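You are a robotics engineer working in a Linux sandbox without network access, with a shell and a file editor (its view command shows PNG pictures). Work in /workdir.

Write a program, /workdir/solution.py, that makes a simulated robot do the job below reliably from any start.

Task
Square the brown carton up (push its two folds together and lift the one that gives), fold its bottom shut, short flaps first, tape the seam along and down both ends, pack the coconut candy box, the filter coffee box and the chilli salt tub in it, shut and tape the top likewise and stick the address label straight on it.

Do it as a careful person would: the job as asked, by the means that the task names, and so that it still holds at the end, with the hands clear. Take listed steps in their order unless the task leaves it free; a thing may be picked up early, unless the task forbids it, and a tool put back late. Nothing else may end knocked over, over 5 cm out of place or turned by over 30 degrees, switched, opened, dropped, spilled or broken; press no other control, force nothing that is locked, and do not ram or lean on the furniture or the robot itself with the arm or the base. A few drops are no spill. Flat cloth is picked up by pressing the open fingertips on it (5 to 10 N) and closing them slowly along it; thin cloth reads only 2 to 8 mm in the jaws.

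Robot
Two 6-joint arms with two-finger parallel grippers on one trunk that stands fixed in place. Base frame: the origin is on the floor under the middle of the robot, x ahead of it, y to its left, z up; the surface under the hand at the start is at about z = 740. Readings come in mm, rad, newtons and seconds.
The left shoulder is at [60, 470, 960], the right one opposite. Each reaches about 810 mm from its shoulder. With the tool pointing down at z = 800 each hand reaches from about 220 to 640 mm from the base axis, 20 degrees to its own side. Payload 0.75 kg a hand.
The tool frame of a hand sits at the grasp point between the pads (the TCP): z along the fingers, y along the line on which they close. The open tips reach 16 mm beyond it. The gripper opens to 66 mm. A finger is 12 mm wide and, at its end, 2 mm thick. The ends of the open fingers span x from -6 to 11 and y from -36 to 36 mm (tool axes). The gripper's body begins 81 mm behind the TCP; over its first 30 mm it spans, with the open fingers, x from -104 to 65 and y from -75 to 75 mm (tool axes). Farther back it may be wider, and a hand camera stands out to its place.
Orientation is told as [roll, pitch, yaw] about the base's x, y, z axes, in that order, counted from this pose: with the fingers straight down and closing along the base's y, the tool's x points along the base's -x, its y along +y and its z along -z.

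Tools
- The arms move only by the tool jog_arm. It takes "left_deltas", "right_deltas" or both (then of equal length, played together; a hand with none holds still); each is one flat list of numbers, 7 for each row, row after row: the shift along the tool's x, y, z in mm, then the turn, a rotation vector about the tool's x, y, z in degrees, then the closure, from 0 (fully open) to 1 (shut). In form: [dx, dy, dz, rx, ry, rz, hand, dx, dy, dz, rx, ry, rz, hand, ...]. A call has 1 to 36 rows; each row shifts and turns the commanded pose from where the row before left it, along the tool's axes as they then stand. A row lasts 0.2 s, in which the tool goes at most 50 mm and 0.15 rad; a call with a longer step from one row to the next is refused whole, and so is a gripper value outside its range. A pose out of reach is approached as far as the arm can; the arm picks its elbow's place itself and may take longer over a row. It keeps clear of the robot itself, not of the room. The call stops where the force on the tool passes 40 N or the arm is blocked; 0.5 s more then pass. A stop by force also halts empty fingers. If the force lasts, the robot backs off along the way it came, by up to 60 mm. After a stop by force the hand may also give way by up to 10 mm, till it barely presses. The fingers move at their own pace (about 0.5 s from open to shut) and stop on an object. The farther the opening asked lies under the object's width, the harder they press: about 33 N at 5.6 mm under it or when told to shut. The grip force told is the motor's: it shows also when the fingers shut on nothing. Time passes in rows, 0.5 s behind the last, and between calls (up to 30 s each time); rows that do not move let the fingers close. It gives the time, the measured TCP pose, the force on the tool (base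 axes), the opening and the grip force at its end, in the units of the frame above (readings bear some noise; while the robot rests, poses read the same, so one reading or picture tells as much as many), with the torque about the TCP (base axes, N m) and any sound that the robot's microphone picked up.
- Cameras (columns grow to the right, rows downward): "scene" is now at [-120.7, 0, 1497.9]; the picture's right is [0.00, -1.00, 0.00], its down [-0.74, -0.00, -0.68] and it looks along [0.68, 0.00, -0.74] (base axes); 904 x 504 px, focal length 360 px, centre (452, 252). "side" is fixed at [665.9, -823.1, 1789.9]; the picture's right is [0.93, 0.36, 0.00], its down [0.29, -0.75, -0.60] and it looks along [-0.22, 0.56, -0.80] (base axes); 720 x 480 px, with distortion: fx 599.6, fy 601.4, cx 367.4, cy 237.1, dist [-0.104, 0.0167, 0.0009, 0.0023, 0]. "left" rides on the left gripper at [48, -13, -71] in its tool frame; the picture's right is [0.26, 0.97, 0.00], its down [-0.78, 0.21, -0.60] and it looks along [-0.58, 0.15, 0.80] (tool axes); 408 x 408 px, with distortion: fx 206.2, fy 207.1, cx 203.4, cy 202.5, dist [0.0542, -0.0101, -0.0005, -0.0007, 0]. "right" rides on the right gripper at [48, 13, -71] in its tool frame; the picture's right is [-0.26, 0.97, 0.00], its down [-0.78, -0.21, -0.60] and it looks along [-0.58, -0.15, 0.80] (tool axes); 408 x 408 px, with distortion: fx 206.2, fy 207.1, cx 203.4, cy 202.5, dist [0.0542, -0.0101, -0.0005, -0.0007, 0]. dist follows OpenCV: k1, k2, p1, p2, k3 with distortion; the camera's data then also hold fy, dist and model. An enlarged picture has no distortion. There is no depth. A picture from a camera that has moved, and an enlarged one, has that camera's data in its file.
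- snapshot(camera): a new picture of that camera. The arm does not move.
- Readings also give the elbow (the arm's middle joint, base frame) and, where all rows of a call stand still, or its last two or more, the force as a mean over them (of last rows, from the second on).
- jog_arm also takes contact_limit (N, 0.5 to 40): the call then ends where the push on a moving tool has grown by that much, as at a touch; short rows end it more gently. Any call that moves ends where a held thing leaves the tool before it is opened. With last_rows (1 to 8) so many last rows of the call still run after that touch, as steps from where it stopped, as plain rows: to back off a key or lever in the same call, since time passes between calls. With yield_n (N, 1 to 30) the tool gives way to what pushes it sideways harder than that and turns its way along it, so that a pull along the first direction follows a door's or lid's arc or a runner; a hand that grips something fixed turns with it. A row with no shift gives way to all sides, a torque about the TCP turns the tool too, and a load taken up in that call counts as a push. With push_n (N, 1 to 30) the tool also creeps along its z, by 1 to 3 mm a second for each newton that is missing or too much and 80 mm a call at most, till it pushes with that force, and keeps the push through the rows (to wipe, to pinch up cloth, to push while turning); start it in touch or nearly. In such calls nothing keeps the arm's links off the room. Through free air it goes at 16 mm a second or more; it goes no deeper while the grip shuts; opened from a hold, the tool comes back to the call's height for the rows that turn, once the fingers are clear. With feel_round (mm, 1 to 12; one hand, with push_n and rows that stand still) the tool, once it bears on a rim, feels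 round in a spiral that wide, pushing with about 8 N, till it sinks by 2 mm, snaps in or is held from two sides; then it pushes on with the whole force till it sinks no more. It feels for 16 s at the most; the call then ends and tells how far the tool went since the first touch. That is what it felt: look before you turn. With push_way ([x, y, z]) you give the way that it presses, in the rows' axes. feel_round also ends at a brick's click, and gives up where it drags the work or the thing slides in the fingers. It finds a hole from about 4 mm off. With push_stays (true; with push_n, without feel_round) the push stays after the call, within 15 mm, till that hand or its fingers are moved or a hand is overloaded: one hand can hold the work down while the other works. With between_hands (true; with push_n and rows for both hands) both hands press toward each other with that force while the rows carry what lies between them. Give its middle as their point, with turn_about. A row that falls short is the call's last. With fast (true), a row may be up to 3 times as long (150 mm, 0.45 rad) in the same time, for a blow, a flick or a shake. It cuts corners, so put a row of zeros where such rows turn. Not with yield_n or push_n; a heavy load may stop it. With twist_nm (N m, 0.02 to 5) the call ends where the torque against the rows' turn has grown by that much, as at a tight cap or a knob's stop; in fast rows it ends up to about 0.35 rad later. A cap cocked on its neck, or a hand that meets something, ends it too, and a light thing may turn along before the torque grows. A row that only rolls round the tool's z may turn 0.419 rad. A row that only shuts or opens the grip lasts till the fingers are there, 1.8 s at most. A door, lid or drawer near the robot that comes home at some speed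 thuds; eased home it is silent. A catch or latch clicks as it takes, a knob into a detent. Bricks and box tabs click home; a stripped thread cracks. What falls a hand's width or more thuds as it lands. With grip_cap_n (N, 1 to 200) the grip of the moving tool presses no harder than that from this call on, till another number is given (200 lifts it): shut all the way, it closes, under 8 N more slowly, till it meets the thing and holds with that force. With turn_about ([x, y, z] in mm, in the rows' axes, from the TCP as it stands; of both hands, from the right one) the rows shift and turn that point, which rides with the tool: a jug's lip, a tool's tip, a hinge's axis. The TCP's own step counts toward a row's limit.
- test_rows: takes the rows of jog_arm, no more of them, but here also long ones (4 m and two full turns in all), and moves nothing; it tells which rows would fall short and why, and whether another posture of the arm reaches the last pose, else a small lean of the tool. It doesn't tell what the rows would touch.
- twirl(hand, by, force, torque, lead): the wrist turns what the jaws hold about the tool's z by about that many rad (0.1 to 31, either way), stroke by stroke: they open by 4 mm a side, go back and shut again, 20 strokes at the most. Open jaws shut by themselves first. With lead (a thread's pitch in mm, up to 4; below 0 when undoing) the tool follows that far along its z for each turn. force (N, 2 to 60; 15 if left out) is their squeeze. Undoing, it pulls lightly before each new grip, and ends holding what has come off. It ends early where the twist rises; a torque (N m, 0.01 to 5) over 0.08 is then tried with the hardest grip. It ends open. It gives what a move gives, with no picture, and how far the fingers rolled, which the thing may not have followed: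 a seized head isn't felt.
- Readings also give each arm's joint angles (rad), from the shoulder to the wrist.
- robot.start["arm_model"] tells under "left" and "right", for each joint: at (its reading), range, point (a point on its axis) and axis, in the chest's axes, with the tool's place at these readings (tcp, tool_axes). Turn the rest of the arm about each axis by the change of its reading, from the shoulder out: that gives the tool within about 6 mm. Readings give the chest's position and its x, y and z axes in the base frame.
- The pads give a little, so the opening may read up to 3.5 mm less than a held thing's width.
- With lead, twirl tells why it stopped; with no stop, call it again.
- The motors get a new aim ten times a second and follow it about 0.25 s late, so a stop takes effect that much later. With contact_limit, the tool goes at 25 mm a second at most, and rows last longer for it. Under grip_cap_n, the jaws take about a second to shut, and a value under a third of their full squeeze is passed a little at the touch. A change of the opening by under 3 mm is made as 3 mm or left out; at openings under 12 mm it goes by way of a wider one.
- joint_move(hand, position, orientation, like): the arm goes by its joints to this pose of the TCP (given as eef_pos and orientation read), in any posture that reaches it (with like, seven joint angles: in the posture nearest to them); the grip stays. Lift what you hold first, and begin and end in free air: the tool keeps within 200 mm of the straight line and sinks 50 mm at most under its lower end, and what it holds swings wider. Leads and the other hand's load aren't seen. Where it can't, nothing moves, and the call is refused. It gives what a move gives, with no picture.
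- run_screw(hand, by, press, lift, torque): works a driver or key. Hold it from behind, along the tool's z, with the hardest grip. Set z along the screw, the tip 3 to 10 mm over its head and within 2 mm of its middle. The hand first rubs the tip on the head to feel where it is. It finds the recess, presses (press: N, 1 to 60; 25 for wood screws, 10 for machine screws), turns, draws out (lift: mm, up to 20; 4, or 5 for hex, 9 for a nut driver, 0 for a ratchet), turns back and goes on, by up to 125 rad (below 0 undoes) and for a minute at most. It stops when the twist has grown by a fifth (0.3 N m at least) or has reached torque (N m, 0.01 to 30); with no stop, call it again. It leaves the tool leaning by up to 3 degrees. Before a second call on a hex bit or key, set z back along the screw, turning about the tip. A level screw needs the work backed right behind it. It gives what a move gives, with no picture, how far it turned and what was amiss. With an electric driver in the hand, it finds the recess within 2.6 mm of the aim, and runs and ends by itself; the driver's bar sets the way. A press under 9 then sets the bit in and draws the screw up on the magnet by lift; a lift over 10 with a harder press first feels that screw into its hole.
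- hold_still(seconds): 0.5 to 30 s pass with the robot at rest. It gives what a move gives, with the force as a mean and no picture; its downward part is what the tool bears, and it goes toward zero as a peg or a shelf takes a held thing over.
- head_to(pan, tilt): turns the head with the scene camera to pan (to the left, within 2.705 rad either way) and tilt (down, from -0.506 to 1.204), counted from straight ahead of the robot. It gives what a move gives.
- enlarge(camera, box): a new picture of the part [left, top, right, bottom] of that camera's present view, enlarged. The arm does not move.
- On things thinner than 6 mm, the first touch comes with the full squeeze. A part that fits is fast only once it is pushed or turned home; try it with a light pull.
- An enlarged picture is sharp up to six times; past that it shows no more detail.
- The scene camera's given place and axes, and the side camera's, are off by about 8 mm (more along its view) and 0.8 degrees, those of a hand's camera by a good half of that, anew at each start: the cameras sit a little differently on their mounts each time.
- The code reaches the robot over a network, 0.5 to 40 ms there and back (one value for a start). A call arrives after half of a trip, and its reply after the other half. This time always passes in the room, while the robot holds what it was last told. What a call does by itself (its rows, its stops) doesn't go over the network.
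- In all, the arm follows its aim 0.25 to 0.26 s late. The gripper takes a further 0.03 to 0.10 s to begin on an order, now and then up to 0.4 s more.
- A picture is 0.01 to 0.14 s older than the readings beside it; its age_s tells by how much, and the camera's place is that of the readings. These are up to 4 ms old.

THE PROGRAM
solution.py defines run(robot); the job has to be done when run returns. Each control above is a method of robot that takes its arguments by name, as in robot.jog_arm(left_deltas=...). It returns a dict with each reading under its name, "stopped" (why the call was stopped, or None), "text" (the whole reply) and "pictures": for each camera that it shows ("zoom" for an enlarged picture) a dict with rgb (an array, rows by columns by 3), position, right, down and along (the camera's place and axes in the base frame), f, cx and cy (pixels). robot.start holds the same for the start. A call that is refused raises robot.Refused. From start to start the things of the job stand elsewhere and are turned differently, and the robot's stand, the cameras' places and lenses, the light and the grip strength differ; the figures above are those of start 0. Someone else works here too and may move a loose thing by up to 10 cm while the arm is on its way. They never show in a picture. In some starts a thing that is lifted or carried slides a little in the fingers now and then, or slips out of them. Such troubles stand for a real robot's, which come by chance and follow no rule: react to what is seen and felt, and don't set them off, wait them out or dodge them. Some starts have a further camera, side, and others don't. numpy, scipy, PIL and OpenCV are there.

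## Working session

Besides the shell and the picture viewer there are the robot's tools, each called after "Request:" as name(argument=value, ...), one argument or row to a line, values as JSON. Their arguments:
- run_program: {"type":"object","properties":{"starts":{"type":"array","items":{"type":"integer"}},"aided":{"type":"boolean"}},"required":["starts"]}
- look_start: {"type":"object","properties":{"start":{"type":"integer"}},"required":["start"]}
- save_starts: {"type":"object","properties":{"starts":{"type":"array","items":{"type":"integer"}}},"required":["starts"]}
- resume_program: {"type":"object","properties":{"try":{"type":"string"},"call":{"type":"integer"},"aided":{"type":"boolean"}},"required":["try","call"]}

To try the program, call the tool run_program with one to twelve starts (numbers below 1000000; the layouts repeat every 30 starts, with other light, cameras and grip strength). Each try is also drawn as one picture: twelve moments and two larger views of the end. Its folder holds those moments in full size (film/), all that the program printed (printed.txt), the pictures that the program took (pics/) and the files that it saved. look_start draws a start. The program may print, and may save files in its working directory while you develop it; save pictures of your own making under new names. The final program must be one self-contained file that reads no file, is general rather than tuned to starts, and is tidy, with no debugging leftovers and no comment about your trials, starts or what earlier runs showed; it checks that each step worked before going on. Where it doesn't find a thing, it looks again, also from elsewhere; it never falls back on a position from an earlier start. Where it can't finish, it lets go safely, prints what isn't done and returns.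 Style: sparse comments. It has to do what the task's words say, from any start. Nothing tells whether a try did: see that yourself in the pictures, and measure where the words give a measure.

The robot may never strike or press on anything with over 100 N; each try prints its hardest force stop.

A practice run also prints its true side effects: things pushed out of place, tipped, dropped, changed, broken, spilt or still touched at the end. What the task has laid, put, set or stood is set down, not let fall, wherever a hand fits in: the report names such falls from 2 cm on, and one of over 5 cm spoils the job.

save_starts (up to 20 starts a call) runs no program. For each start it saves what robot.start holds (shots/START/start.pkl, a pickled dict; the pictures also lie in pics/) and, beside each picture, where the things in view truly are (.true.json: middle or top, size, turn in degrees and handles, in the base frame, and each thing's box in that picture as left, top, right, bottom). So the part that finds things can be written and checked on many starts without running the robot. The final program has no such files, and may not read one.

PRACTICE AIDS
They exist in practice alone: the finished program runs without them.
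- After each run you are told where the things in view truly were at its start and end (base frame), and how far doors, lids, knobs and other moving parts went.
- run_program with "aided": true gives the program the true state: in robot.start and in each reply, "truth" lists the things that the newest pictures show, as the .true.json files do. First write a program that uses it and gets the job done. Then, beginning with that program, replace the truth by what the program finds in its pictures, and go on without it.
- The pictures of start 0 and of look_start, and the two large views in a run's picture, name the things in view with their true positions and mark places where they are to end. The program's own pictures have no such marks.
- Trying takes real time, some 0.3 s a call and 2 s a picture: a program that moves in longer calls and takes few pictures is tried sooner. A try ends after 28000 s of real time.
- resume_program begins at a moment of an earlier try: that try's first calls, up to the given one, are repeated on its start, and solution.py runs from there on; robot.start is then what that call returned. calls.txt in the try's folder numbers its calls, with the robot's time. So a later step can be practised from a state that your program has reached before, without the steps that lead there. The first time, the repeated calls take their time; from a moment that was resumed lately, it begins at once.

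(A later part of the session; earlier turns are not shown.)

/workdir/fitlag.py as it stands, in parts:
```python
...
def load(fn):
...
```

```bash
cd /workdir; cat dev/kin.py dev/bot.py
```

```text
import math
import numpy as np
import cv2
from scipy.spatial.transform import Rotation as Rot
np.set_printoptions(precision=2, suppress=True, linewidth=200)
R0 = np.diag([-1., 1., -1.])
X, Y, Z = np.eye(3)
D = math.pi / 180
def V(*a): return np.array(a, float)
def unit(v):
    v = np.asarray(v, float); return v / np.linalg.norm(v)
def rv(v): return cv2.Rodrigues(np.asarray(v, float).reshape(3, 1))[0]
def rlog(R): return Rot.from_matrix(R).as_rotvec()
def Rx(a): return rv(X * a)
def Ry(a): return rv(Y * a)
def Rz(a): return rv(Z * a)
def from_rpy(o): return Rot.from_euler('xyz', o).as_matrix() @ R0
def to_rpy(R): return Rot.from_matrix(R @ R0).as_euler('xyz')
def frame(z, y=None, x=None):
    z = unit(z)
    if y is not None:
        x = unit(np.cross(y, z))
    else:
        x = unit(x - z * np.dot(x, z))
    return np.column_stack([x, np.cross(z, x), z])
SH = {'left': V(60, 470, 960), 'right': V(60, -470, 960)}
SG = {'left': V(-1, 1, 1, -1, 1, -1), 'right': np.ones(6)}
LO = V(-3.054, -1.815, 0.035, -3.054, -1.832, -3.054)
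HI = V(3.054, 1.221, 3.106, 3.054, 2.199, 3.054)
UP = V(59.55, 0, 300); LU = np.linalg.norm(UP); AU = math.atan2(UP[0], UP[2])
def fk(side, g, full=False):
    R = Rz(g[0]) @ Ry(g[1]); e = SH[side] + R @ UP
    R = R @ Ry(g[2]); w = e + R[:, 2] * 300
    R = R @ Rz(g[3]) @ Ry(g[4]) @ Rz(g[5]); p = w + R[:, 2] * 200
    return (p, R, e, w) if full else (p, R)
def ik(side, p, R):
    """both wrist branches; empty if out of reach"""
    w = p - R[:, 2] * 200 - SH[side]
    r, d = math.hypot(w[0], w[1]), np.linalg.norm(w)
    c = (d * d - LU * LU - 9e4) / (600 * LU)
    if abs(c) > 1: return []
    b = math.acos(c)
    g1 = math.atan2(w[1], w[0])
    g2 = math.atan2(r, w[2]) - math.atan2(300 * math.sin(b), LU + 300 * c) - AU
    g3 = b + AU
    M = (Rz(g1) @ Ry(g2 + g3)).T @ R
    g5 = math.acos(max(-1, min(1, M[2, 2])))
    out = []
    for s in (1, -1):
        out.append(V(g1, g2, g3, math.atan2(s * M[1, 2], s * M[0, 2]), s * g5, math.atan2(s * M[2, 1], -s * M[2, 0])))
    return out
def ik_near(side, p, R, g):
    s = ik(side, p, R)
    return min(s, key=lambda q: np.abs(q - g).sum()) if s else None
def jac(side, g, at=None):
    p, R, e, w = fk(side, g, True)
    at = p if at is None else at
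    A = Rz(g[0]); B = A @ Ry(g[1] + g[2]); C = B @ Rz(g[3])
    ax = [Z, A[:, 1], A[:, 1], B[:, 2], C[:, 1], R[:, 2]]
    pt = [SH[side], SH[side], e, w, w, w]
    return np.array([np.r_[np.cross(a, at - o) / 1000, a] for a, o in zip(ax, pt)]).T
def between(a, b, v=40, wv=.14):
    w = rlog(a[1].T @ b[1])
    n = max(1, math.ceil(max(np.linalg.norm(b[0] - a[0]) / v, np.linalg.norm(w) / wv)))
    return [(a[0] + (b[0] - a[0]) * k / n, a[1] @ rv(w * k / n)) for k in range(1, n + 1)]
def wrap(a): return (a + math.pi) % (2 * math.pi) - math.pi
def follow(side, g, poses):
    """joints along straight moves through the poses; the least room to a limit (rad) and the last joints"""
    room = 9; cur = fk(side, g)
    for w in poses:
        for p, R in between(cur, w, 20, .07):
            s = [g + wrap(q - g) for q in ik(side, p, R)]
            if not s: return -9, g
            q = min(s, key=lambda q: np.abs(q - g).sum())
            room = min(room, (q - LO).min(), (HI - q).min(), q[2] - .4, 1 - np.abs(q - g).max()); g = q
        cur = w
    return room, g
def branch(side, poses):
    """the posture at the first pose from which the rest has most room"""
    out = [(follow(side, q, poses)[0], q) for q in ik(side, *poses[0][:2])]
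    return max(out, key=lambda o: o[0]) if out else (-9, None)
def lag(side, q, s):
    """how far the soft joints stay behind their aim; s: the way each last moved"""
    p, R, e, w = fk(side, q, True)
    Jw, Jt = -jac(side, q, w)[2], -jac(side, q, w + R[:, 2] * 100)[2]
    t1 = .6 * (e - SH[side]) @ Rz(q[0])[:, 0] / 1000 + .5 * Jw[1] + Jt[1]
    t2 = .3 * Jw[2] + Jt[2]
    return (V(0, 21.4 * t1, 28.6 * t2, 83.7 * Jt[3], 39.3 * Jt[4], 0) - s * V(4.7, .8 + 14.3 * abs(t1), 8.3, 3.7, 2.3, 6.1)) / 1000
import json, time, pickle, glob
from PIL import Image
class Bot:
    def __init__(s, robot):
        s.r = robot; s.n = 0; s.T = {}; s.done = []
        s.p, s.R, s.F, s.g, s.w, s.tq = {}, {}, {}, {}, {}, {}
        s.take(robot.start)
        s.cp = dict(s.p); s.cR = dict(s.R)
        s.grip = {h: (0. if s.w[h] > 60 else 1.) for h in SH}
        s.cams = {c: {k: (v if k != 'rgb' else np.zeros(v.shape[:2] + (0,))) for k, v in p.items()} for c, p in robot.start.get('pictures', {}).items()}
        s.raw = {h: (s.p[h] + Z * 9, R0.copy()) for h in SH}; s.way = {h: np.zeros(6) for h in SH}; s.q = dict(s.g)
        if s.t > 0:
            s.raw = None; s.restore()
            if s.raw is None: s.raw = {h: (s.cp[h], s.cR[h]) for h in SH}
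    def key(s): return (round(s.t, 1), tuple(s.p['left']), tuple(s.p['right']))
    def dump(s):
        with open('state.pkl', 'ab') as f: pickle.dump((s.key(), {k: v for k, v in s.__dict__.items() if k not in ('r', 'last')}), f)
    def restore(s):
        me = s.key()
        for fn in sorted(glob.glob('../*/state.pkl'), reverse=True):
            hit = None
            with open(fn, 'rb') as f:
                while True:
                    try: k, d = pickle.load(f)
                    except EOFError: break
                    if abs(k[0] - me[0]) < .25 and np.abs(V(*k[1], *k[2]) - V(*me[1], *me[2])).max() < .7: hit = d
            if hit:
                s.__dict__.update(hit); print('restored', fn, s.n, s.done); return
        print('NOT RESTORED'); raise SystemExit
    def stages(s, *fs):
        for f in fs:
            if f.__name__ in s.done: continue
            f(s); s.done.append(f.__name__); s.call('hold_still', seconds=.5); s.dump()
            print('MARK', f.__name__, 'call', s.n, 't', s.t)
    def take(s, r):
        s.last = r
        if r.get('truth'):
            for t in r['truth']: s.T[t['name'].replace('brown carton ', '')] = t
        if 'left_eef_pos' not in r: return r
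        s.t = r['time']
        for h in SH:
            s.p[h] = V(*r[h + '_eef_pos']); s.R[h] = from_rpy(r[h + '_orientation'])
            s.F[h] = V(*r[h + '_wrist_force']); s.w[h] = r[h + '_grip_width']; s.tq[h] = V(*r[h + '_torque'])
            s.g[h] = np.delete(V(*r[h + '_joint angles']), 2) * SG[h]
        return r
    def call(s, name, **k):
        s.n += 1
        return s.take(getattr(s.r, name)(**k))
    def sync(s, h):
        s.cp[h] = s.p[h].copy(); s.cR[h] = s.R[h].copy(); s.raw[h] = (s.cp[h], s.cR[h]); s.q[h] = s.g[h].copy()
    def aim(s, h, p, R):
        q = ik_near(h, p, R, s.q[h])
        if q is None: print('UNREACHABLE', h, p.round()); return p, R
        if ((q < LO) | (q > HI)).any() or np.abs(q - s.q[h]).max() > 1: print('LIMIT', h, q, s.q[h])
        s.way[h] = np.clip(s.way[h] + (q - s.q[h]) / .01, -1, 1); s.q[h] = q
        return fk(h, q - lag(h, q, s.way[h]))
    def show(s, tag='', hands=('left', 'right')):
        print(f'#{s.n} t={s.t:.1f} {tag}', 'STOP ' + str(s.last.get('stopped')) if s.last.get('stopped') else '')
        for h in hands:
            print('   ', h[0], 'p', s.p[h].round(1), 'p-c', (s.p[h] - s.cp[h]).round(1), 'dR', (rlog(s.R[h] @ s.cR[h].T) / D).round(1), 'F', s.F[h].round(1), 'w', s.w[h], 'g', s.g[h])
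    def move(s, left=None, right=None, v=34, wv=0.12, hold=0, **kw):
        """each: list of (p, R, grip); None keeps"""
        ways = {h: w for h, w in (('left', left), ('right', right)) if w is not None}
        for h in ways:
            if isinstance(ways[h], tuple): ways[h] = [ways[h]]
        cur = {h: (s.cp[h], s.cR[h], s.grip[h]) for h in ways}
        pts = {h: [] for h in ways}
        for i in range(len(next(iter(ways.values())))):
            nx = {}
            for h in ways:
                w = tuple(ways[h][i]) + (None,) * 3
                nx[h] = tuple(cur[h][k] if w[k] is None else w[k] for k in range(3))
            n = max(1, max(math.ceil(max(np.linalg.norm(nx[h][0] - cur[h][0]) / v, np.linalg.norm(rlog(cur[h][1].T @ nx[h][1])) / wv) - 1e-6) for h in ways))
            for h in ways:
                a, b = cur[h], nx[h]; w = rlog(a[1].T @ b[1])
                for k in range(1, n + 1):
                    pts[h].append((a[0] + (b[0] - a[0]) * k / n, a[1] @ rv(w * k / n), b[2]))
            cur = nx
        for h in ways: pts[h] += [pts[h][-1]] * hold
        N = len(next(iter(pts.values())))
        for i in range(0, N, 36):
            arg = {}
            for h in ways:
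                rows = []
                for p, R, g in pts[h][i:i + 36]:
                    s.cp[h], s.cR[h], s.grip[h] = p, R, g
                    p, R = s.aim(h, p, R); p0, R_0 = s.raw[h]
                    d, w = R_0.T @ (p - p0), rlog(R_0.T @ R)
                    d, w = d / max(1, np.linalg.norm(d) / 49.5), w / max(1, np.linalg.norm(w) / .148)
                    rows += list(d) + list(w / D) + [g]
                    s.raw[h] = (p0 + R_0 @ d, R_0 @ rv(w))
                arg[h + '_deltas'] = [float(x) for x in rows]
            r = s.call('jog_arm', **arg, **kw)
            if r['stopped']:
                print('STOPPED', s.n, r['stopped'])
                for h in ways: s.sync(h)
                s.dump()
                return r
            s.dump()
        return r
    def jmove(s, h, p, R, like=None):
        k = {}
        if like is not None: k['like'] = [float(x) for x in np.insert(like * SG[h], 2, 0)]
        r = s.call('joint_move', hand=h, position=[float(x) for x in p], orientation=[float(x) for x in to_rpy(R)], **k)
        s.cp[h], s.cR[h] = V(*p), R; s.raw[h] = (V(*p), R); s.way[h] = np.clip((s.g[h] - s.q[h]) / .01, -1, 1); s.q[h] = ik_near(h, V(*p), R, s.g[h]); s.dump()
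        return r
    def snap(s, cam='scene'):
        r = s.call('snapshot', camera=cam); return r['pictures'][cam]
    def zoom(s, cam, P, size, name=None):
        c = s.cams[cam]
        u = proj(c, P); d = np.dot(P - c['position'], c['along']); h = c['f'] * size / d / 2
        H, W = c['rgb'].shape[:2]
        a = h * W / H
        box = [max(0, u[0] - a), max(0, u[1] - h), min(W, u[0] + a), min(H, u[1] + h)]
        r = s.call('enlarge', camera=cam, box=[int(x) for x in box])
        z = r['pictures']['zoom']
        if name: Image.fromarray(z['rgb']).save(f'{name}.png')
        return z
    def cams_init(s): pass
    def angles(s):
        print('   ang', ' '.join(f"{''.join(w[0] for w in k.split())}={t['now']:.0f}" for k, t in sorted(s.T.items()) if 'now' in t), '| C', s.T['brown carton']['centre'] if 'brown carton' in s.T else None, {k: s.T['brown carton'][k] for k in ('yaw', 'tilt')} if 'brown carton' in s.T else None)
def proj(c, P):
    d = np.asarray(P, float) - c['position']
    x, y, z = d @ c['right'], d @ c['down'], d @ c['along']
    x, y = x / z, y / z
    if 'dist' in c:
        k = c['dist']; r2 = x * x + y * y; f = 1 + k[0] * r2 + k[1] * r2 * r2
        x, y = x * f + 2 * k[2] * x * y + k[3] * (r2 + 2 * x * x), y * f + k[2] * (r2 + 2 * y * y) + 2 * k[3] * x * y
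    return np.stack([c['cx'] + c['f'] * x, c['cy'] + c.get('fy', c['f']) * y], -1)
from scipy.optimize import least_squares
def gun_true(b):
    g=b.T['red tape gun']; C=V(*g['centre']); H=V(*g['handles'][0])
    h='right'; best=None
    R1=getattr(b,'gunrel',None)
    R1=Rz(g['yaw']*D) if R1 is None else b.R[h]@R1
    def res(w):
        R=rv(w)@R1; hx=math.hypot(R[0,0],R[1,0])
        return np.r_[(R@V(-93.2,-17,0)-(H-C))/.5,(math.acos(np.clip(R[2,2],-1,1))/D-g['tilt'])/.4,hx*((math.atan2(R[1,0],R[0,0])/D-g['yaw']+180)%360-180)/.4,w/.3]
    r=least_squares(res,np.ones(3)*.01); R=rv(r.x)@R1
    b.gunrel=b.R[h].T@R
    return C,R
def gun_show(b,tag=''):
    b.snap(); C,R=gun_true(b); Rt=b.R['right']; P=C+R@V(140,-50,0)
    al=frame(X,y=Y)
    print(f'#{b.n} {tag} roller',P.round(1),'intool',(Rt.T@(P-b.p['right'])).round(1),'rel',(rlog(Rt.T@R@al)/D).round(1),'F',b.F['right'].round(1),'tq',b.tq['right'],'w',b.w['right'])
    return P,R
def tip(P,R): return (V(*P)-R[:,2]*16-R[:,0]*3,R,1)
def get_gun(b):
    b.move(right=(V(360,-480,950),R0,0))
    b.snap(); b.snap('right'); G=b.T['red tape gun']; Rg=Rz(G['yaw']*D); C=V(*G['centre'])
    P=C+Rg@V(-85,-17,0); R=Rg@Ry(-15*D)@R0
    b.move(right=(P+Z*100,R,0.2)); b.move(right=(P,R,0.2),v=20)
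    b.move(right=(b.cp['right']+P-b.p['right'],R,0.2))
    b.move(right=(None,None,1),hold=4); gun_show(b)
    N=C+Rg@V(150,-17,-29)
    b.move(right=[(N+Rg@Ry(a*D)@V(-235,0,29),Rg@Ry(-inc*D)@R0) for a,inc in ((20,15),(40,10),(55,0),(70,0))],v=15,wv=.08)
    b.move(right=(b.cp['right']+Z*60-X*50,),v=15); P,R=gun_show(b)
    for i in range(2):
        d=b.R['right'].T@R[:,0]; a=math.atan2(-d[0],d[2])
        b.move(right=(None,Rg@R0@Ry(-a if i==0 else -a-a0)),wv=.06,hold=2); a0=a; P,R=gun_show(b)
    b.move(right=(None,Rg@R0),wv=.06); return gun_show(b)

KJ=V(80,250,220,50,60,22)
TIP=V(3,0,16)
def at(P,R,grip=1,off=TIP): return (V(*P)-R@off,R,grip)
def loaded(b,h,w,F,off=TIP):
    p,R=w[:2]; q=ik_near(h,p,R,b.g[h])
    q=q+jac(h,q,p+R@off).T@np.r_[F,0,0,0]/KJ
    return fk(h,q)+(w[2],)
def look(b,name=None,P=None,size=420,cams=('scene','side')):
    for c in cams:
        if c in b.cams:
            if name: b.zoom(c,P,size,name+c[1])
            else: b.snap(c)
    b.angles()
def tipof(b,h,off=TIP): return b.p[h]+b.R[h]@off
def Rt(a,face,i):
    z=a*math.sin(i*D)-Z*math.cos(i*D); n=np.cross(Z,a)
    return frame(z,x={'+':a,'-':-a,'y':-n*np.sign(n[0])}[face])
HOME = V(0, -.1, 1.8)
def park(b, h, q=None):
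    """arm up on its own side, wrist joints as in q"""
    if np.abs(b.g[h][:3] - HOME).max() > .1:
        g = np.r_[HOME, b.g[h][3:]]; b.jmove(h, *fk(h, g), like=g)
    if q is not None:
        g = np.r_[HOME, q[3:]]; b.jmove(h, *fk(h, g), like=g)
def enter(b, h, poses):
    """bring the hand to the first pose, in a posture that can follow the rest"""
    if follow(h, b.g[h], poses)[0] > .12: return b.move(**{h: poses[0]})
    room, q = branch(h, poses)
    if room < .05: print('TIGHT', h, room)
    park(b, h, q); b.jmove(h, *poses[0][:2], like=q)
    b.move(**{h: poses[0]})
def settle(b, ws, n=2, lim=25):
    """go to the poses and take out what the arms lag behind"""
    b.move(**ws)
    for _ in range(n):
        b.move(**{h: (b.cp[h] + np.clip(w[0] - b.p[h], -lim, lim) * .8, rv(rlog(w[1] @ b.R[h].T) * .7) @ b.cR[h]) for h, w in ws.items()})
    return {h: b.cp[h] - w[0] for h, w in ws.items()}
def shifted(ws, d): return {h: (w[0] + d[h],) + tuple(w[1:]) for h, w in ws.items()}
```

```bash
cd /workdir; cat dev/s1.py dev/s2.py dev/s3.py dev/r.py
```

```text
def crack(b):
    b.snap();C=b.T['brown carton']; a=Rz(C['yaw']*D)@X; O=V(*C['centre'][:2],740)
    Lp=O-a*113; Rp=O+a*274; RL=Rt(a,'y',24); RR=Rt(-a,'-',28)
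    b.move(left=at(Lp-a*18+Z*50,RL),right=at(Rp+a*18+Z*50,RR))
    b.move(left=at(Lp-a*18-Z*10,RL),right=at(Rp+a*18-Z*4,RR),v=15)
    Lp[2]=tipof(b,'left')[2]; Rp[2]=tipof(b,'right')[2]
    b.move(left=at(Lp+a*8-Z*6,RL),right=at(Rp-a*8-Z*3,RR),v=10)
    B=Rp-a*164
    def pose(f,th,i,r=164):
        P=B+r*(a*math.cos(th*D)+Z*math.sin(th*D))
        return loaded(b,'left',at(Lp-Z*4,RL),a*f),loaded(b,'right',at(P,Rt(-a,'-',i)),unit(Lp-P)*f)
    def go(ws,**k):
        ws=[pose(*w) for w in ws]; b.move(left=[w[0] for w in ws],right=[w[1] for w in ws],**k)
    go([(10,0,28),(10,12,28)],v=10)
    for k in range(4):
        go([(16+2*k,12,i) for i in (np.linspace(30,4,16)[::1-2*(k%2)])],wv=.05); b.snap('left')
        if b.T['left wall']['now']>8: break
    print('sweeps',k+1)
    go([(12,25,15),(8,40,15),(6,55,15),(5,66,15)],v=15); b.snap(); b.angles()
    go([(5,55,15),(4,40,15),(3,28,15),(0,24,15,185)],v=15)
    b.move(right=(b.cp['right']+a*20+Z*30,)); b.snap(); b.angles()
    b.sq=(Lp,Rp,a,RL); b.Fmin=0
def notch(B,a,th,i,dr=0,w=40):
    n=np.cross(Z,a)
    R=frame(-a*math.cos(i*D)-Z*math.sin(i*D),x=-n); t=max(th,i)*D
    s2=w*math.cos(i*D)/math.sin(t); e=a*math.cos(th*D)+Z*math.sin(th*D)
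    off=V(3,-w/2,16)+R.T@(a*math.cos(t)+Z*math.sin(t))*s2
    return at(B+e*(163+dr)+Z*3,R,1-w/66,off),off,e
def square(b):
    Lp,Rp,a,RL=b.sq; zl=Lp[2]
    C0=V(*b.T['brown carton']['centre'][:2],0); y0=b.T['brown carton']['yaw']; C1=V(370,-240,0); y1=-90
    th0=b.T['left wall']['now']
    def geo(u):
        a=Rz((y0+(y1-y0)*u)*D)@X; C=C0+(C1-C0)*u; return a,C+a*110+Z*747,C-a*113+Z*zl
    a,B,Lp=geo(0); p,off,e=notch(B,a,th0,62)
    b.move(left=at(Lp-a*5-Z*3,RL),right=(p[0]+a*30+Z*15,)+p[1:]); b.move(right=p,v=15)
    L=[];R=[]
    for th,u,lean,h in ((40,0,24,-3),(55,0,24,-2),(65,.1,28,6),(70,.5,36,10),(75,1,42,12),(87,1,46,14),(98,1,50,16)):
        a,B,Lp=geo(u); p,off,e=notch(B,a,th,55,2 if th<90 else -2); t=-a*math.sin(th*D)+Z*math.cos(th*D)
        L.append(loaded(b,'left',at(Lp+Z*h+a*h/math.tan(th*D)*(h>0),Rt(a,'y',lean)),a*4)); R.append(loaded(b,'right',p,t*3,off))
    b.move(left=L,right=R,v=15); b.snap('scene'); print('F',b.F['left'].round(),b.F['right'].round()); b.angles()
    p,off,e=notch(B,a,104,58,-6)
    b.move(right=loaded(b,'right',p,-a*3,off),left=at(Lp-a*25+Z*25,Rt(a,'y',50)),v=10)
    b.move(left=at(Lp-a*130+Z*140,Rt(a,'y',50)))
    R=[]
    for th in np.linspace(104,138,5)[1:]:
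        p,off,e=notch(B,a,th,58+(th-104)*.5,-5); R.append(loaded(b,'right',p,-a*2,off))
    b.move(right=R,v=15); b.call('hold_still',seconds=8); b.snap('scene'); print('  top','F',b.F['right'].round()); b.angles()
    b.move(right=[notch(B,a,th,58,dr)[0] for th,dr in ((122,5),(110,10),(95,20),(85,35),(75,70))],v=15)
    b.snap('scene'); b.angles()
def ends(P,Rc,gap,inc,spin,w=62):
    """both hands on the end walls; Rc turns the pair; inc: lean of the tools; spin: where they lean to, about the long axis"""
    out={}
    for h,s in (('left',1),('right',-1)):
        R=Rc@Ry(spin*D)@frame(V(0,-s*math.cos(inc*D),-math.sin(inc*D)),x=-Z)
        out[h]=at(P+Rc@Y*s*gap,R,1-w/66)
    return out
def both(b,ws,**k): return b.move(left=[w['left'] for w in ws],right=[w['right'] for w in ws],**k)
def stand(b):
    C=b.T['brown carton']; th=b.T['left wall']['now']; Rc=Rz((C['yaw']+90)*D)
    P=V(*C['centre'][:2],855)-Rc@Y*110*math.cos(th*D)
    P1=V(360,-170,740+131); d={h:0*Z for h in SH}
    def way(u,gap=112,up=0,f=0):
        Rk=Rz((C['yaw']+90)*D*(1-u))
        w=shifted(ends(P+(P1+X*30-P)*V(u,u,0)+Z*(up+(871-855)*u),Rk@Ry(90*u*D),gap,5,-90),d)
        return {h:loaded(b,h,w[h],Rk@Y*f*s) for h,s in (('left',-1),('right',1))} if f else w
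    w0=[way(0,170,90),way(0,150),way(0,130)]
    ups=[(0,60)]+[(u,95) for u in np.linspace(0,1,7)[1:]]
    b.move(right=(b.cp['right']+Z*40,))
    for h in SH: enter(b,h,[w[h] for w in w0+[way(u,up=up) for u,up in ups]])
    both(b,w0[1:2]); d=settle(b,w0[2],1); d={h:d[h]*V(0,0,1) for h in d}
    both(b,[way(0,114)],v=10)
    both(b,[way(0,f=16)],v=10,hold=1); b.snap(); b.angles(); b.show()
    both(b,[way(u,up=up,f=16) for u,up in ups[:4]],v=20,wv=.1); b.snap(); b.angles(); b.show()
    for u,up in ups[4:]: both(b,[way(u,up=up,f=16)],v=20,wv=.1); look(b,'s1%d'%(u*6),P1+Z*60,cams=('scene',)); b.show()
    both(b,[way(1,f=16,up=-12)],v=10,hold=1); b.snap(); b.angles(); b.show()
    both(b,[way(1,125,up=-12)],v=10); both(b,[way(1,170,40)]); look(b,'s2',P1)
def box(b):
    T=b.T; C=T['brown carton']; yaw=(C['yaw']+90)*D
    P=(V(*T['left wall']['centre'])+V(*T['right wall']['centre']))/2
    return P,Rz(yaw)
def lags(b): return ' '.join(f"{h[0]} {(b.p[h]-b.cp[h]).round()} F {b.F[h].round()}" for h in SH)
def shorts(b):
    b.snap(); P,Rc=box(b); P=P+Z*47
    def way(ang,r,inc):
        out={}
        for h,s in (('left',1),('right',-1)):
            o=Rc@Y*s; e=Z*math.cos(ang*D)-o*math.sin(ang*D); nrm=o*math.cos(ang*D)+Z*math.sin(ang*D)
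            out[h]=at(P+o*110+e*r+nrm*3,frame(-o*math.cos(inc*D)-Z*math.sin(inc*D),x=-Z),.06)
        return out
    W=lambda a: way(a,62 if a<50 else 50,20+max(0,a-20)*.25)
    w0=[way(-40,80,20),way(-15,65,20)]; ws=[W(a) for a in (0,20,40,60,80,98)]
    for h in SH: enter(b,h,[w[h] for w in w0+ws])
    both(b,w0[1:]); print(lags(b))
    for a in (0,8,16,25,40,60,80,95):
        both(b,[W(a)],v=12); b.snap(); print(a,lags(b),end=''); b.angles()
        if a>20 and b.T['left bottom flap']['now']<5: return
    for T in (.5,5,30):
        both(b,ws[3:],v=12); b.snap(); b.angles(); b.call('hold_still',seconds=T)
        both(b,ws[::-1][:5],v=20); b.snap(); print('held',T,end=''); b.angles()
def aimed(az,inc,x=-Z): return frame(V(math.cos(az*D)*math.cos(inc*D),math.sin(az*D)*math.cos(inc*D),-math.sin(inc*D)),x=x)
def longs(b):
    P,Rc=box(b); P=P+Z*51
    def way(ang,r,inc):
        out={}
        for h,s in (('left',-1),('right',1)):
            o=Rc@X*s; e=Z*math.cos(ang*D)-o*math.sin(ang*D); nrm=o*math.cos(ang*D)+Z*math.sin(ang*D)
            out[h]=at(P+o*80+e*r+nrm*3-Rc@Y*s*10,Rc@aimed(-50 if s<0 else 120,inc),1)
        return out
    W=lambda a: way(a,62 if a<50 else 55,25+max(0,a-20)*.2)
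    w0=[way(-45,90,25),way(-20,65,25)]; ws=[W(a) for a in (0,20,40,60,80,95)]
    b.move(right=(b.cp['right']-Y*200+Z*30,))
    for h in SH: enter(b,h,[shifted(w0[0],{h:Z*60 for h in SH})[h]]+[w[h] for w in w0+ws])
    both(b,w0); print(lags(b))
    for a in (10,30,50,70,85,95,105):
        both(b,[W(a)],v=12); b.snap(); print(a,lags(b),end=''); b.angles()
    look(b,'l1',P); b.call('hold_still',seconds=5)
    both(b,ws[::-1][:5],v=20); look(b,'l2',P)
def pinch_way(P,Rc,s,flip=1):
    o=Rc@Y*s; H=P+Z*47+o*111
    def w(lean,down,gap,inw):
        R=frame(-o*math.sin(lean*D)-Z*math.cos(lean*D),x=-Rc@X*flip)
        return at(H-o*inw-Z*down,R,1-gap/66)
    return [w(5,-95,66,25),w(5,-45,66,25),w(5,0,66,22),w(15,20,66,20),w(20,32,60,16)],w
def crease(b):
    b.move(left=(b.cp['left']+Y*70+Z*60,),right=(b.cp['right']-Y*40+Z*90,)); park(b,'left')
    for s,n in ((-1,'right'),(1,'left')):
        b.snap(); P,Rc=box(b); ws,w=pinch_way(P,Rc,s,-1)
        enter(b,'right',ws); b.move(right=ws[1:3],v=15); b.snap(); b.angles()
        b.move(right=ws[3:],v=10); b.snap(); print(lags(b),end=''); b.angles()
        for gap in (40,20,0):
            b.move(right=w(20,32,gap,12),hold=3); b.snap(); print(gap,b.w['right'],lags(b),end=''); b.angles()
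        look(b,'p'+n,P+Z*80); b.call('hold_still',seconds=4)
        b.move(right=w(20,32,66,16),hold=2); b.move(right=ws[::-1][1:],v=20); b.snap(); b.angles()
def run(robot):
    b=Bot(robot); b.stages(crack,square,stand,shorts,crease,longs)
```

```bash
cd /workdir; ls runs/038_start16 runs/038_start16/*| head -60; ls start0 start0/pics; cat start0/*.txt 2>/dev/null | head -50; ls shots/16 shots/16/*
```

```text
runs/038_start16/calls.txt
runs/038_start16/film.png
runs/038_start16/l1c.png
runs/038_start16/l1i.png
runs/038_start16/l2c.png
runs/038_start16/l2i.png
runs/038_start16/printed.txt
runs/038_start16/solution.py
runs/038_start16/state.pkl

runs/038_start16:
calls.txt
film
film.png
l1c.png
l1i.png
l2c.png
l2i.png
pics
printed.txt
solution.py
state.pkl

runs/038_start16/film:
00_146s.png
01_155s.png
02_176s.png
03_187s.png
04_199s.png
05_210s.png
06_218s.png
07_219s.png
08_220s.png
09_221s.png
10_223s.png
11_233s.png

runs/038_start16/pics:
174_scene.json
174_scene.png
176_scene.json
176_scene.png
178_scene.json
178_scene.png
180_scene.json
180_scene.png
182_scene.json
182_scene.png
184_scene.json
184_scene.png
186_scene.json
186_scene.png
187_zoom.json
187_zoom.png
188_zoom.json
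188_zoom.png
191_zoom.json
191_zoom.png
192_zoom.json
192_zoom.png
start0:
pics

start0/pics:
000_left.json
000_left.png
000_right.json
000_right.png
000_scene.json
000_scene.png
000_side.json
000_side.png
shots/16/start.pkl

shots/16:
pics
start.pkl

shots/16/pics:
000_left.json
000_left.png
000_left.true.json
000_right.json
000_right.png
000_right.true.json
000_scene.json
000_scene.png
000_scene.true.json
000_side.json
000_side.png
000_side.true.json
```

View /workdir/start0/pics/000_scene.png

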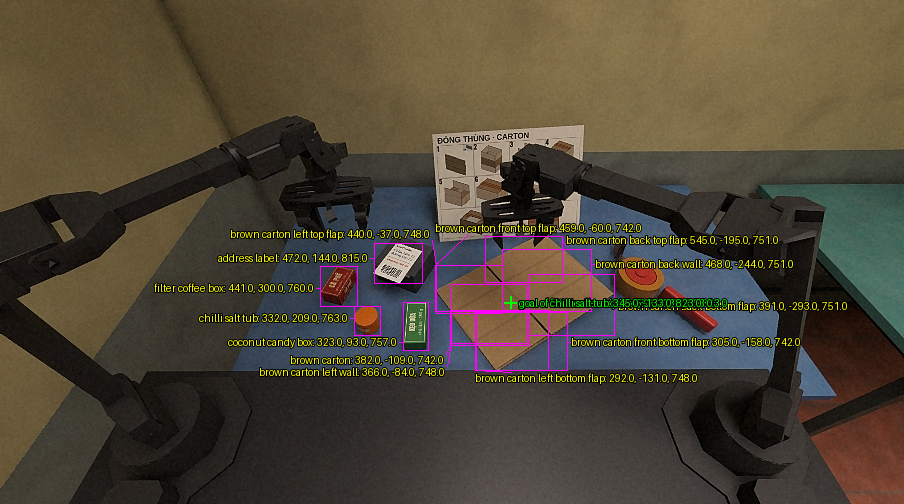

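```bash
cd /workdir; python3 mont.py v/a.png 2 1500 runs/038_start16/l1c.png runs/038_start16/l1i.png runs/038_start16/l2c.png runs/038_start16/l2i.png; cat runs/038_start16/printed.txt | tail -40; cat mont.py; python3 -c "
import json
d=json.load(open('shots/16/pics/000_scene.true.json'))
for t in (d if isinstance(d,list) else d.get('things',d)): print(t)
"
```

```text
restored ../037_start16/state.pkl 135 ['crack', 'square', 'stand', 'shorts', 'crease']
l [ 3. -0. -0.] F [-1.  4.  4.] r [ 0.  0. 12.] F [15.  4. -2.]
10 l [-18.  -6.  -3.] F [-6. 11.  2.] r [ 5. -5. 10.] F [16.  4.  0.]   ang bbf=7 btf=1 bw=92 fbf=7 ftf=1 lbf=105 ltf=-0 lw=88 rbf=104 rtf=0 rw=88 | C [256.0, -147.0, 871.0] {'yaw': -89.0, 'tilt': 90}
30 l [-35. -12.  -3.] F [-10.  14.   1.] r [11. -8. 13.] F [17.  3.  1.]   ang bbf=15 btf=1 bw=89 fbf=15 ftf=0 lbf=105 ltf=-0 lw=91 rbf=104 rtf=0 rw=91 | C [252.0, -153.0, 867.0] {'yaw': -91.0, 'tilt': 89}
50 l [-33. -15.   9.] F [-9. 11.  4.] r [12. -7. 22.] F [14.  2.  6.]   ang bbf=29 btf=1 bw=88 fbf=30 ftf=0 lbf=105 ltf=-2 lw=92 rbf=104 rtf=0 rw=92 | C [252.0, -156.0, 867.0] {'yaw': -91.0, 'tilt': 89}
70 l [-25. -13.   9.] F [-7. 10.  4.] r [10. -5. 23.] F [10.  0.  7.]   ang bbf=52 btf=1 bw=89 fbf=56 ftf=0 lbf=105 ltf=-0 lw=91 rbf=104 rtf=0 rw=91 | C [252.0, -154.0, 867.0] {'yaw': -91.0, 'tilt': 89}
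85 l [-20. -11.  10.] F [-7. 10.  5.] r [ 7. -3. 19.] F [9. 0. 5.]   ang bbf=76 btf=2 bw=90 fbf=72 ftf=-0 lbf=105 ltf=1 lw=90 rbf=104 rtf=0 rw=90 | C [253.0, -152.0, 867.0] {'yaw': -91.0, 'tilt': 89}
95 l [-12.  -9.  10.] F [-5. 10.  4.] r [ 4. -1. 21.] F [6. 2. 6.]   ang bbf=86 btf=2 bw=90 fbf=83 ftf=-1 lbf=105 ltf=1 lw=90 rbf=104 rtf=0 rw=90 | C [254.0, -152.0, 867.0] {'yaw': -91.0, 'tilt': 89}
105 l [ 1. -4. 12.] F [-4. 11.  5.] r [ 1.  5. 26.] F [ 1.  0. 14.]   ang bbf=91 btf=2 bw=90 fbf=91 ftf=-1 lbf=105 ltf=1 lw=90 rbf=104 rtf=0 rw=90 | C [254.0, -152.0, 867.0] {'yaw': -91.0, 'tilt': 89}
   ang bbf=91 btf=2 bw=90 fbf=91 ftf=-1 lbf=105 ltf=1 lw=90 rbf=104 rtf=0 rw=90 | C [254.0, -152.0, 867.0] {'yaw': -91.0, 'tilt': 89}
   ang bbf=53 btf=2 bw=90 fbf=53 ftf=-1 lbf=105 ltf=1 lw=90 rbf=104 rtf=0 rw=90 | C [254.0, -151.0, 867.0] {'yaw': -91.0, 'tilt': 89}
MARK longs call 162 t 232.9
import sys
from PIL import Image, ImageDraw
# mont.py out cols width files...
out,cols,w=sys.argv[1],int(sys.argv[2]),int(sys.argv[3]); fs=sys.argv[4:]
ims=[Image.open(f).convert('RGB') for f in fs]
ims=[i.resize((w,int(i.height*w/i.width)),Image.LANCZOS) for i in ims]
rows=[ims[i:i+cols] for i in range(0,len(ims),cols)]
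W=Image.new('RGB',(cols*w,sum(max(i.height for i in r) for r in rows)))
y=0;k=0
for r in rows:
    for j,i in enumerate(r):
        W.paste(i,(j*w,y)); ImageDraw.Draw(W).text((j*w+3,y+2),fs[k].split('/')[-1][:-4],fill=(255,255,0)); k+=1
    y+=max(i.height for i in r)
W.save(out)
{'name': 'brown carton', 'centre': [450.0, -120.0, 742.0], 'size': [220.0, 101.0, 4.0], 'yaw': -90.0, 'tilt': 0, 'foot_top_z': [740.0, 743.0]}
{'name': 'coconut candy box', 'centre': [414.0, 209.0, 757.0], 'size': [110.0, 50.0, 34.0], 'yaw': 0.0, 'tilt': 0, 'foot_top_z': [740.0, 774.0], 'box': [367, 311, 395, 353]}
{'name': 'brown carton inside', 'top': [405.0, -120.0, 823.0], 'size': [208.0, 148.0], 'yaw': -90.0}
{'name': 'filter coffee box', 'centre': [431.0, 281.0, 760.0], 'size': [90.0, 52.0, 40.0], 'yaw': 179.0, 'tilt': 0, 'foot_top_z': [740.0, 780.0], 'box': [341, 307, 371, 343]}
{'name': 'chilli salt tub', 'centre': [314.0, 302.0, 763.0], 'size': [54.0, 54.0, 46.0], 'yaw': 32.0, 'tilt': 0, 'foot_top_z': [740.0, 786.0], 'box': [322, 348, 349, 377]}
{'name': 'address label', 'centre': [555.0, 160.0, 815.0], 'size': [76.0, 114.0, 0.0], 'yaw': -90.0, 'tilt': 0, 'foot_top_z': [814.0, 816.0], 'box': [389, 271, 420, 294]}
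{'name': 'brown carton left bottom flap', 'centre': [363.0, -90.0, 748.0], 'handles': [[330.0, -115.0, 749.0]], 'moves': 'turns', 'axis': [0.0, -1.0, 0.03], 'pivot': [403.0, -90.0, 748.0], 'now': 0.0, 'shut_open': [90.0, 0.0], 'box': [464, 339, 527, 369]}
{'name': 'brown carton front bottom flap', 'centre': [359.0, -120.0, 742.0], 'handles': [[326.0, -84.0, 742.0]], 'moves': 'turns', 'axis': [0.0, 1.0, 0.0], 'pivot': [399.0, -120.0, 742.0], 'now': 0.0, 'shut_open': [90.0, 0.0], 'box': [464, 343, 552, 373]}
{'name': 'brown carton left wall', 'centre': [450.0, -90.0, 748.0], 'moves': 'turns', 'axis': [-1.0, 0.0, 0.0], 'pivot': [450.0, -170.0, 749.0], 'now': 2.0, 'shut_open': [90.0, 0.0], 'box': [463, 311, 524, 341]}
{'name': 'brown carton back bottom flap', 'centre': [359.0, -280.0, 751.0], 'handles': [[327.0, -315.0, 751.0]], 'moves': 'turns', 'axis': [0.0, -1.0, 0.0], 'pivot': [399.0, -280.0, 751.0], 'now': 0.0, 'shut_open': [90.0, 0.0], 'box': [526, 341, 619, 373]}
{'name': 'brown carton left top flap', 'centre': [537.0, -90.0, 748.0], 'handles': [[570.0, -90.0, 748.0]], 'moves': 'turns', 'axis': [0.0, 1.0, -0.03], 'pivot': [497.0, -90.0, 748.0], 'now': 0.0, 'shut_open': [90.0, 0.0], 'box': [465, 290, 519, 312]}
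{'name': 'brown carton back wall', 'centre': [450.0, -280.0, 751.0], 'moves': 'turns', 'axis': [-1.0, 0.0, 0.0], 'pivot': [450.0, -390.0, 749.0], 'now': 178.0, 'shut_open': [90.0, 0.0], 'box': [520, 310, 610, 344]}
{'name': 'brown carton right bottom flap', 'centre': [363.0, -310.0, 745.0], 'handles': [[330.0, -284.0, 744.0]], 'moves': 'turns', 'axis': [0.0, 1.0, -0.03], 'pivot': [403.0, -310.0, 745.0], 'now': -0.0, 'shut_open': [90.0, 0.0]}
{'name': 'brown carton front top flap', 'centre': [541.0, -120.0, 742.0], 'handles': [[574.0, -120.0, 742.0]], 'moves': 'turns', 'axis': [0.0, -1.0, 0.0], 'pivot': [501.0, -120.0, 742.0], 'now': 0.0, 'shut_open': [90.0, 0.0], 'box': [516, 292, 521, 312]}
{'name': 'label feeder', 'centre': [581.0, 160.0, 777.0], 'size': [120.0, 118.0, 75.0], 'yaw': -90.0, 'tilt': 0, 'foot_top_z': [740.0, 815.0], 'box': [384, 260, 430, 303]}
{'name': 'brown carton right wall', 'centre': [450.0, -310.0, 745.0], 'moves': 'turns', 'axis': [-1.0, 0.0, 0.0], 'pivot': [450.0, -230.0, 743.0], 'now': 2.0, 'shut_open': [90.0, 0.0]}
```

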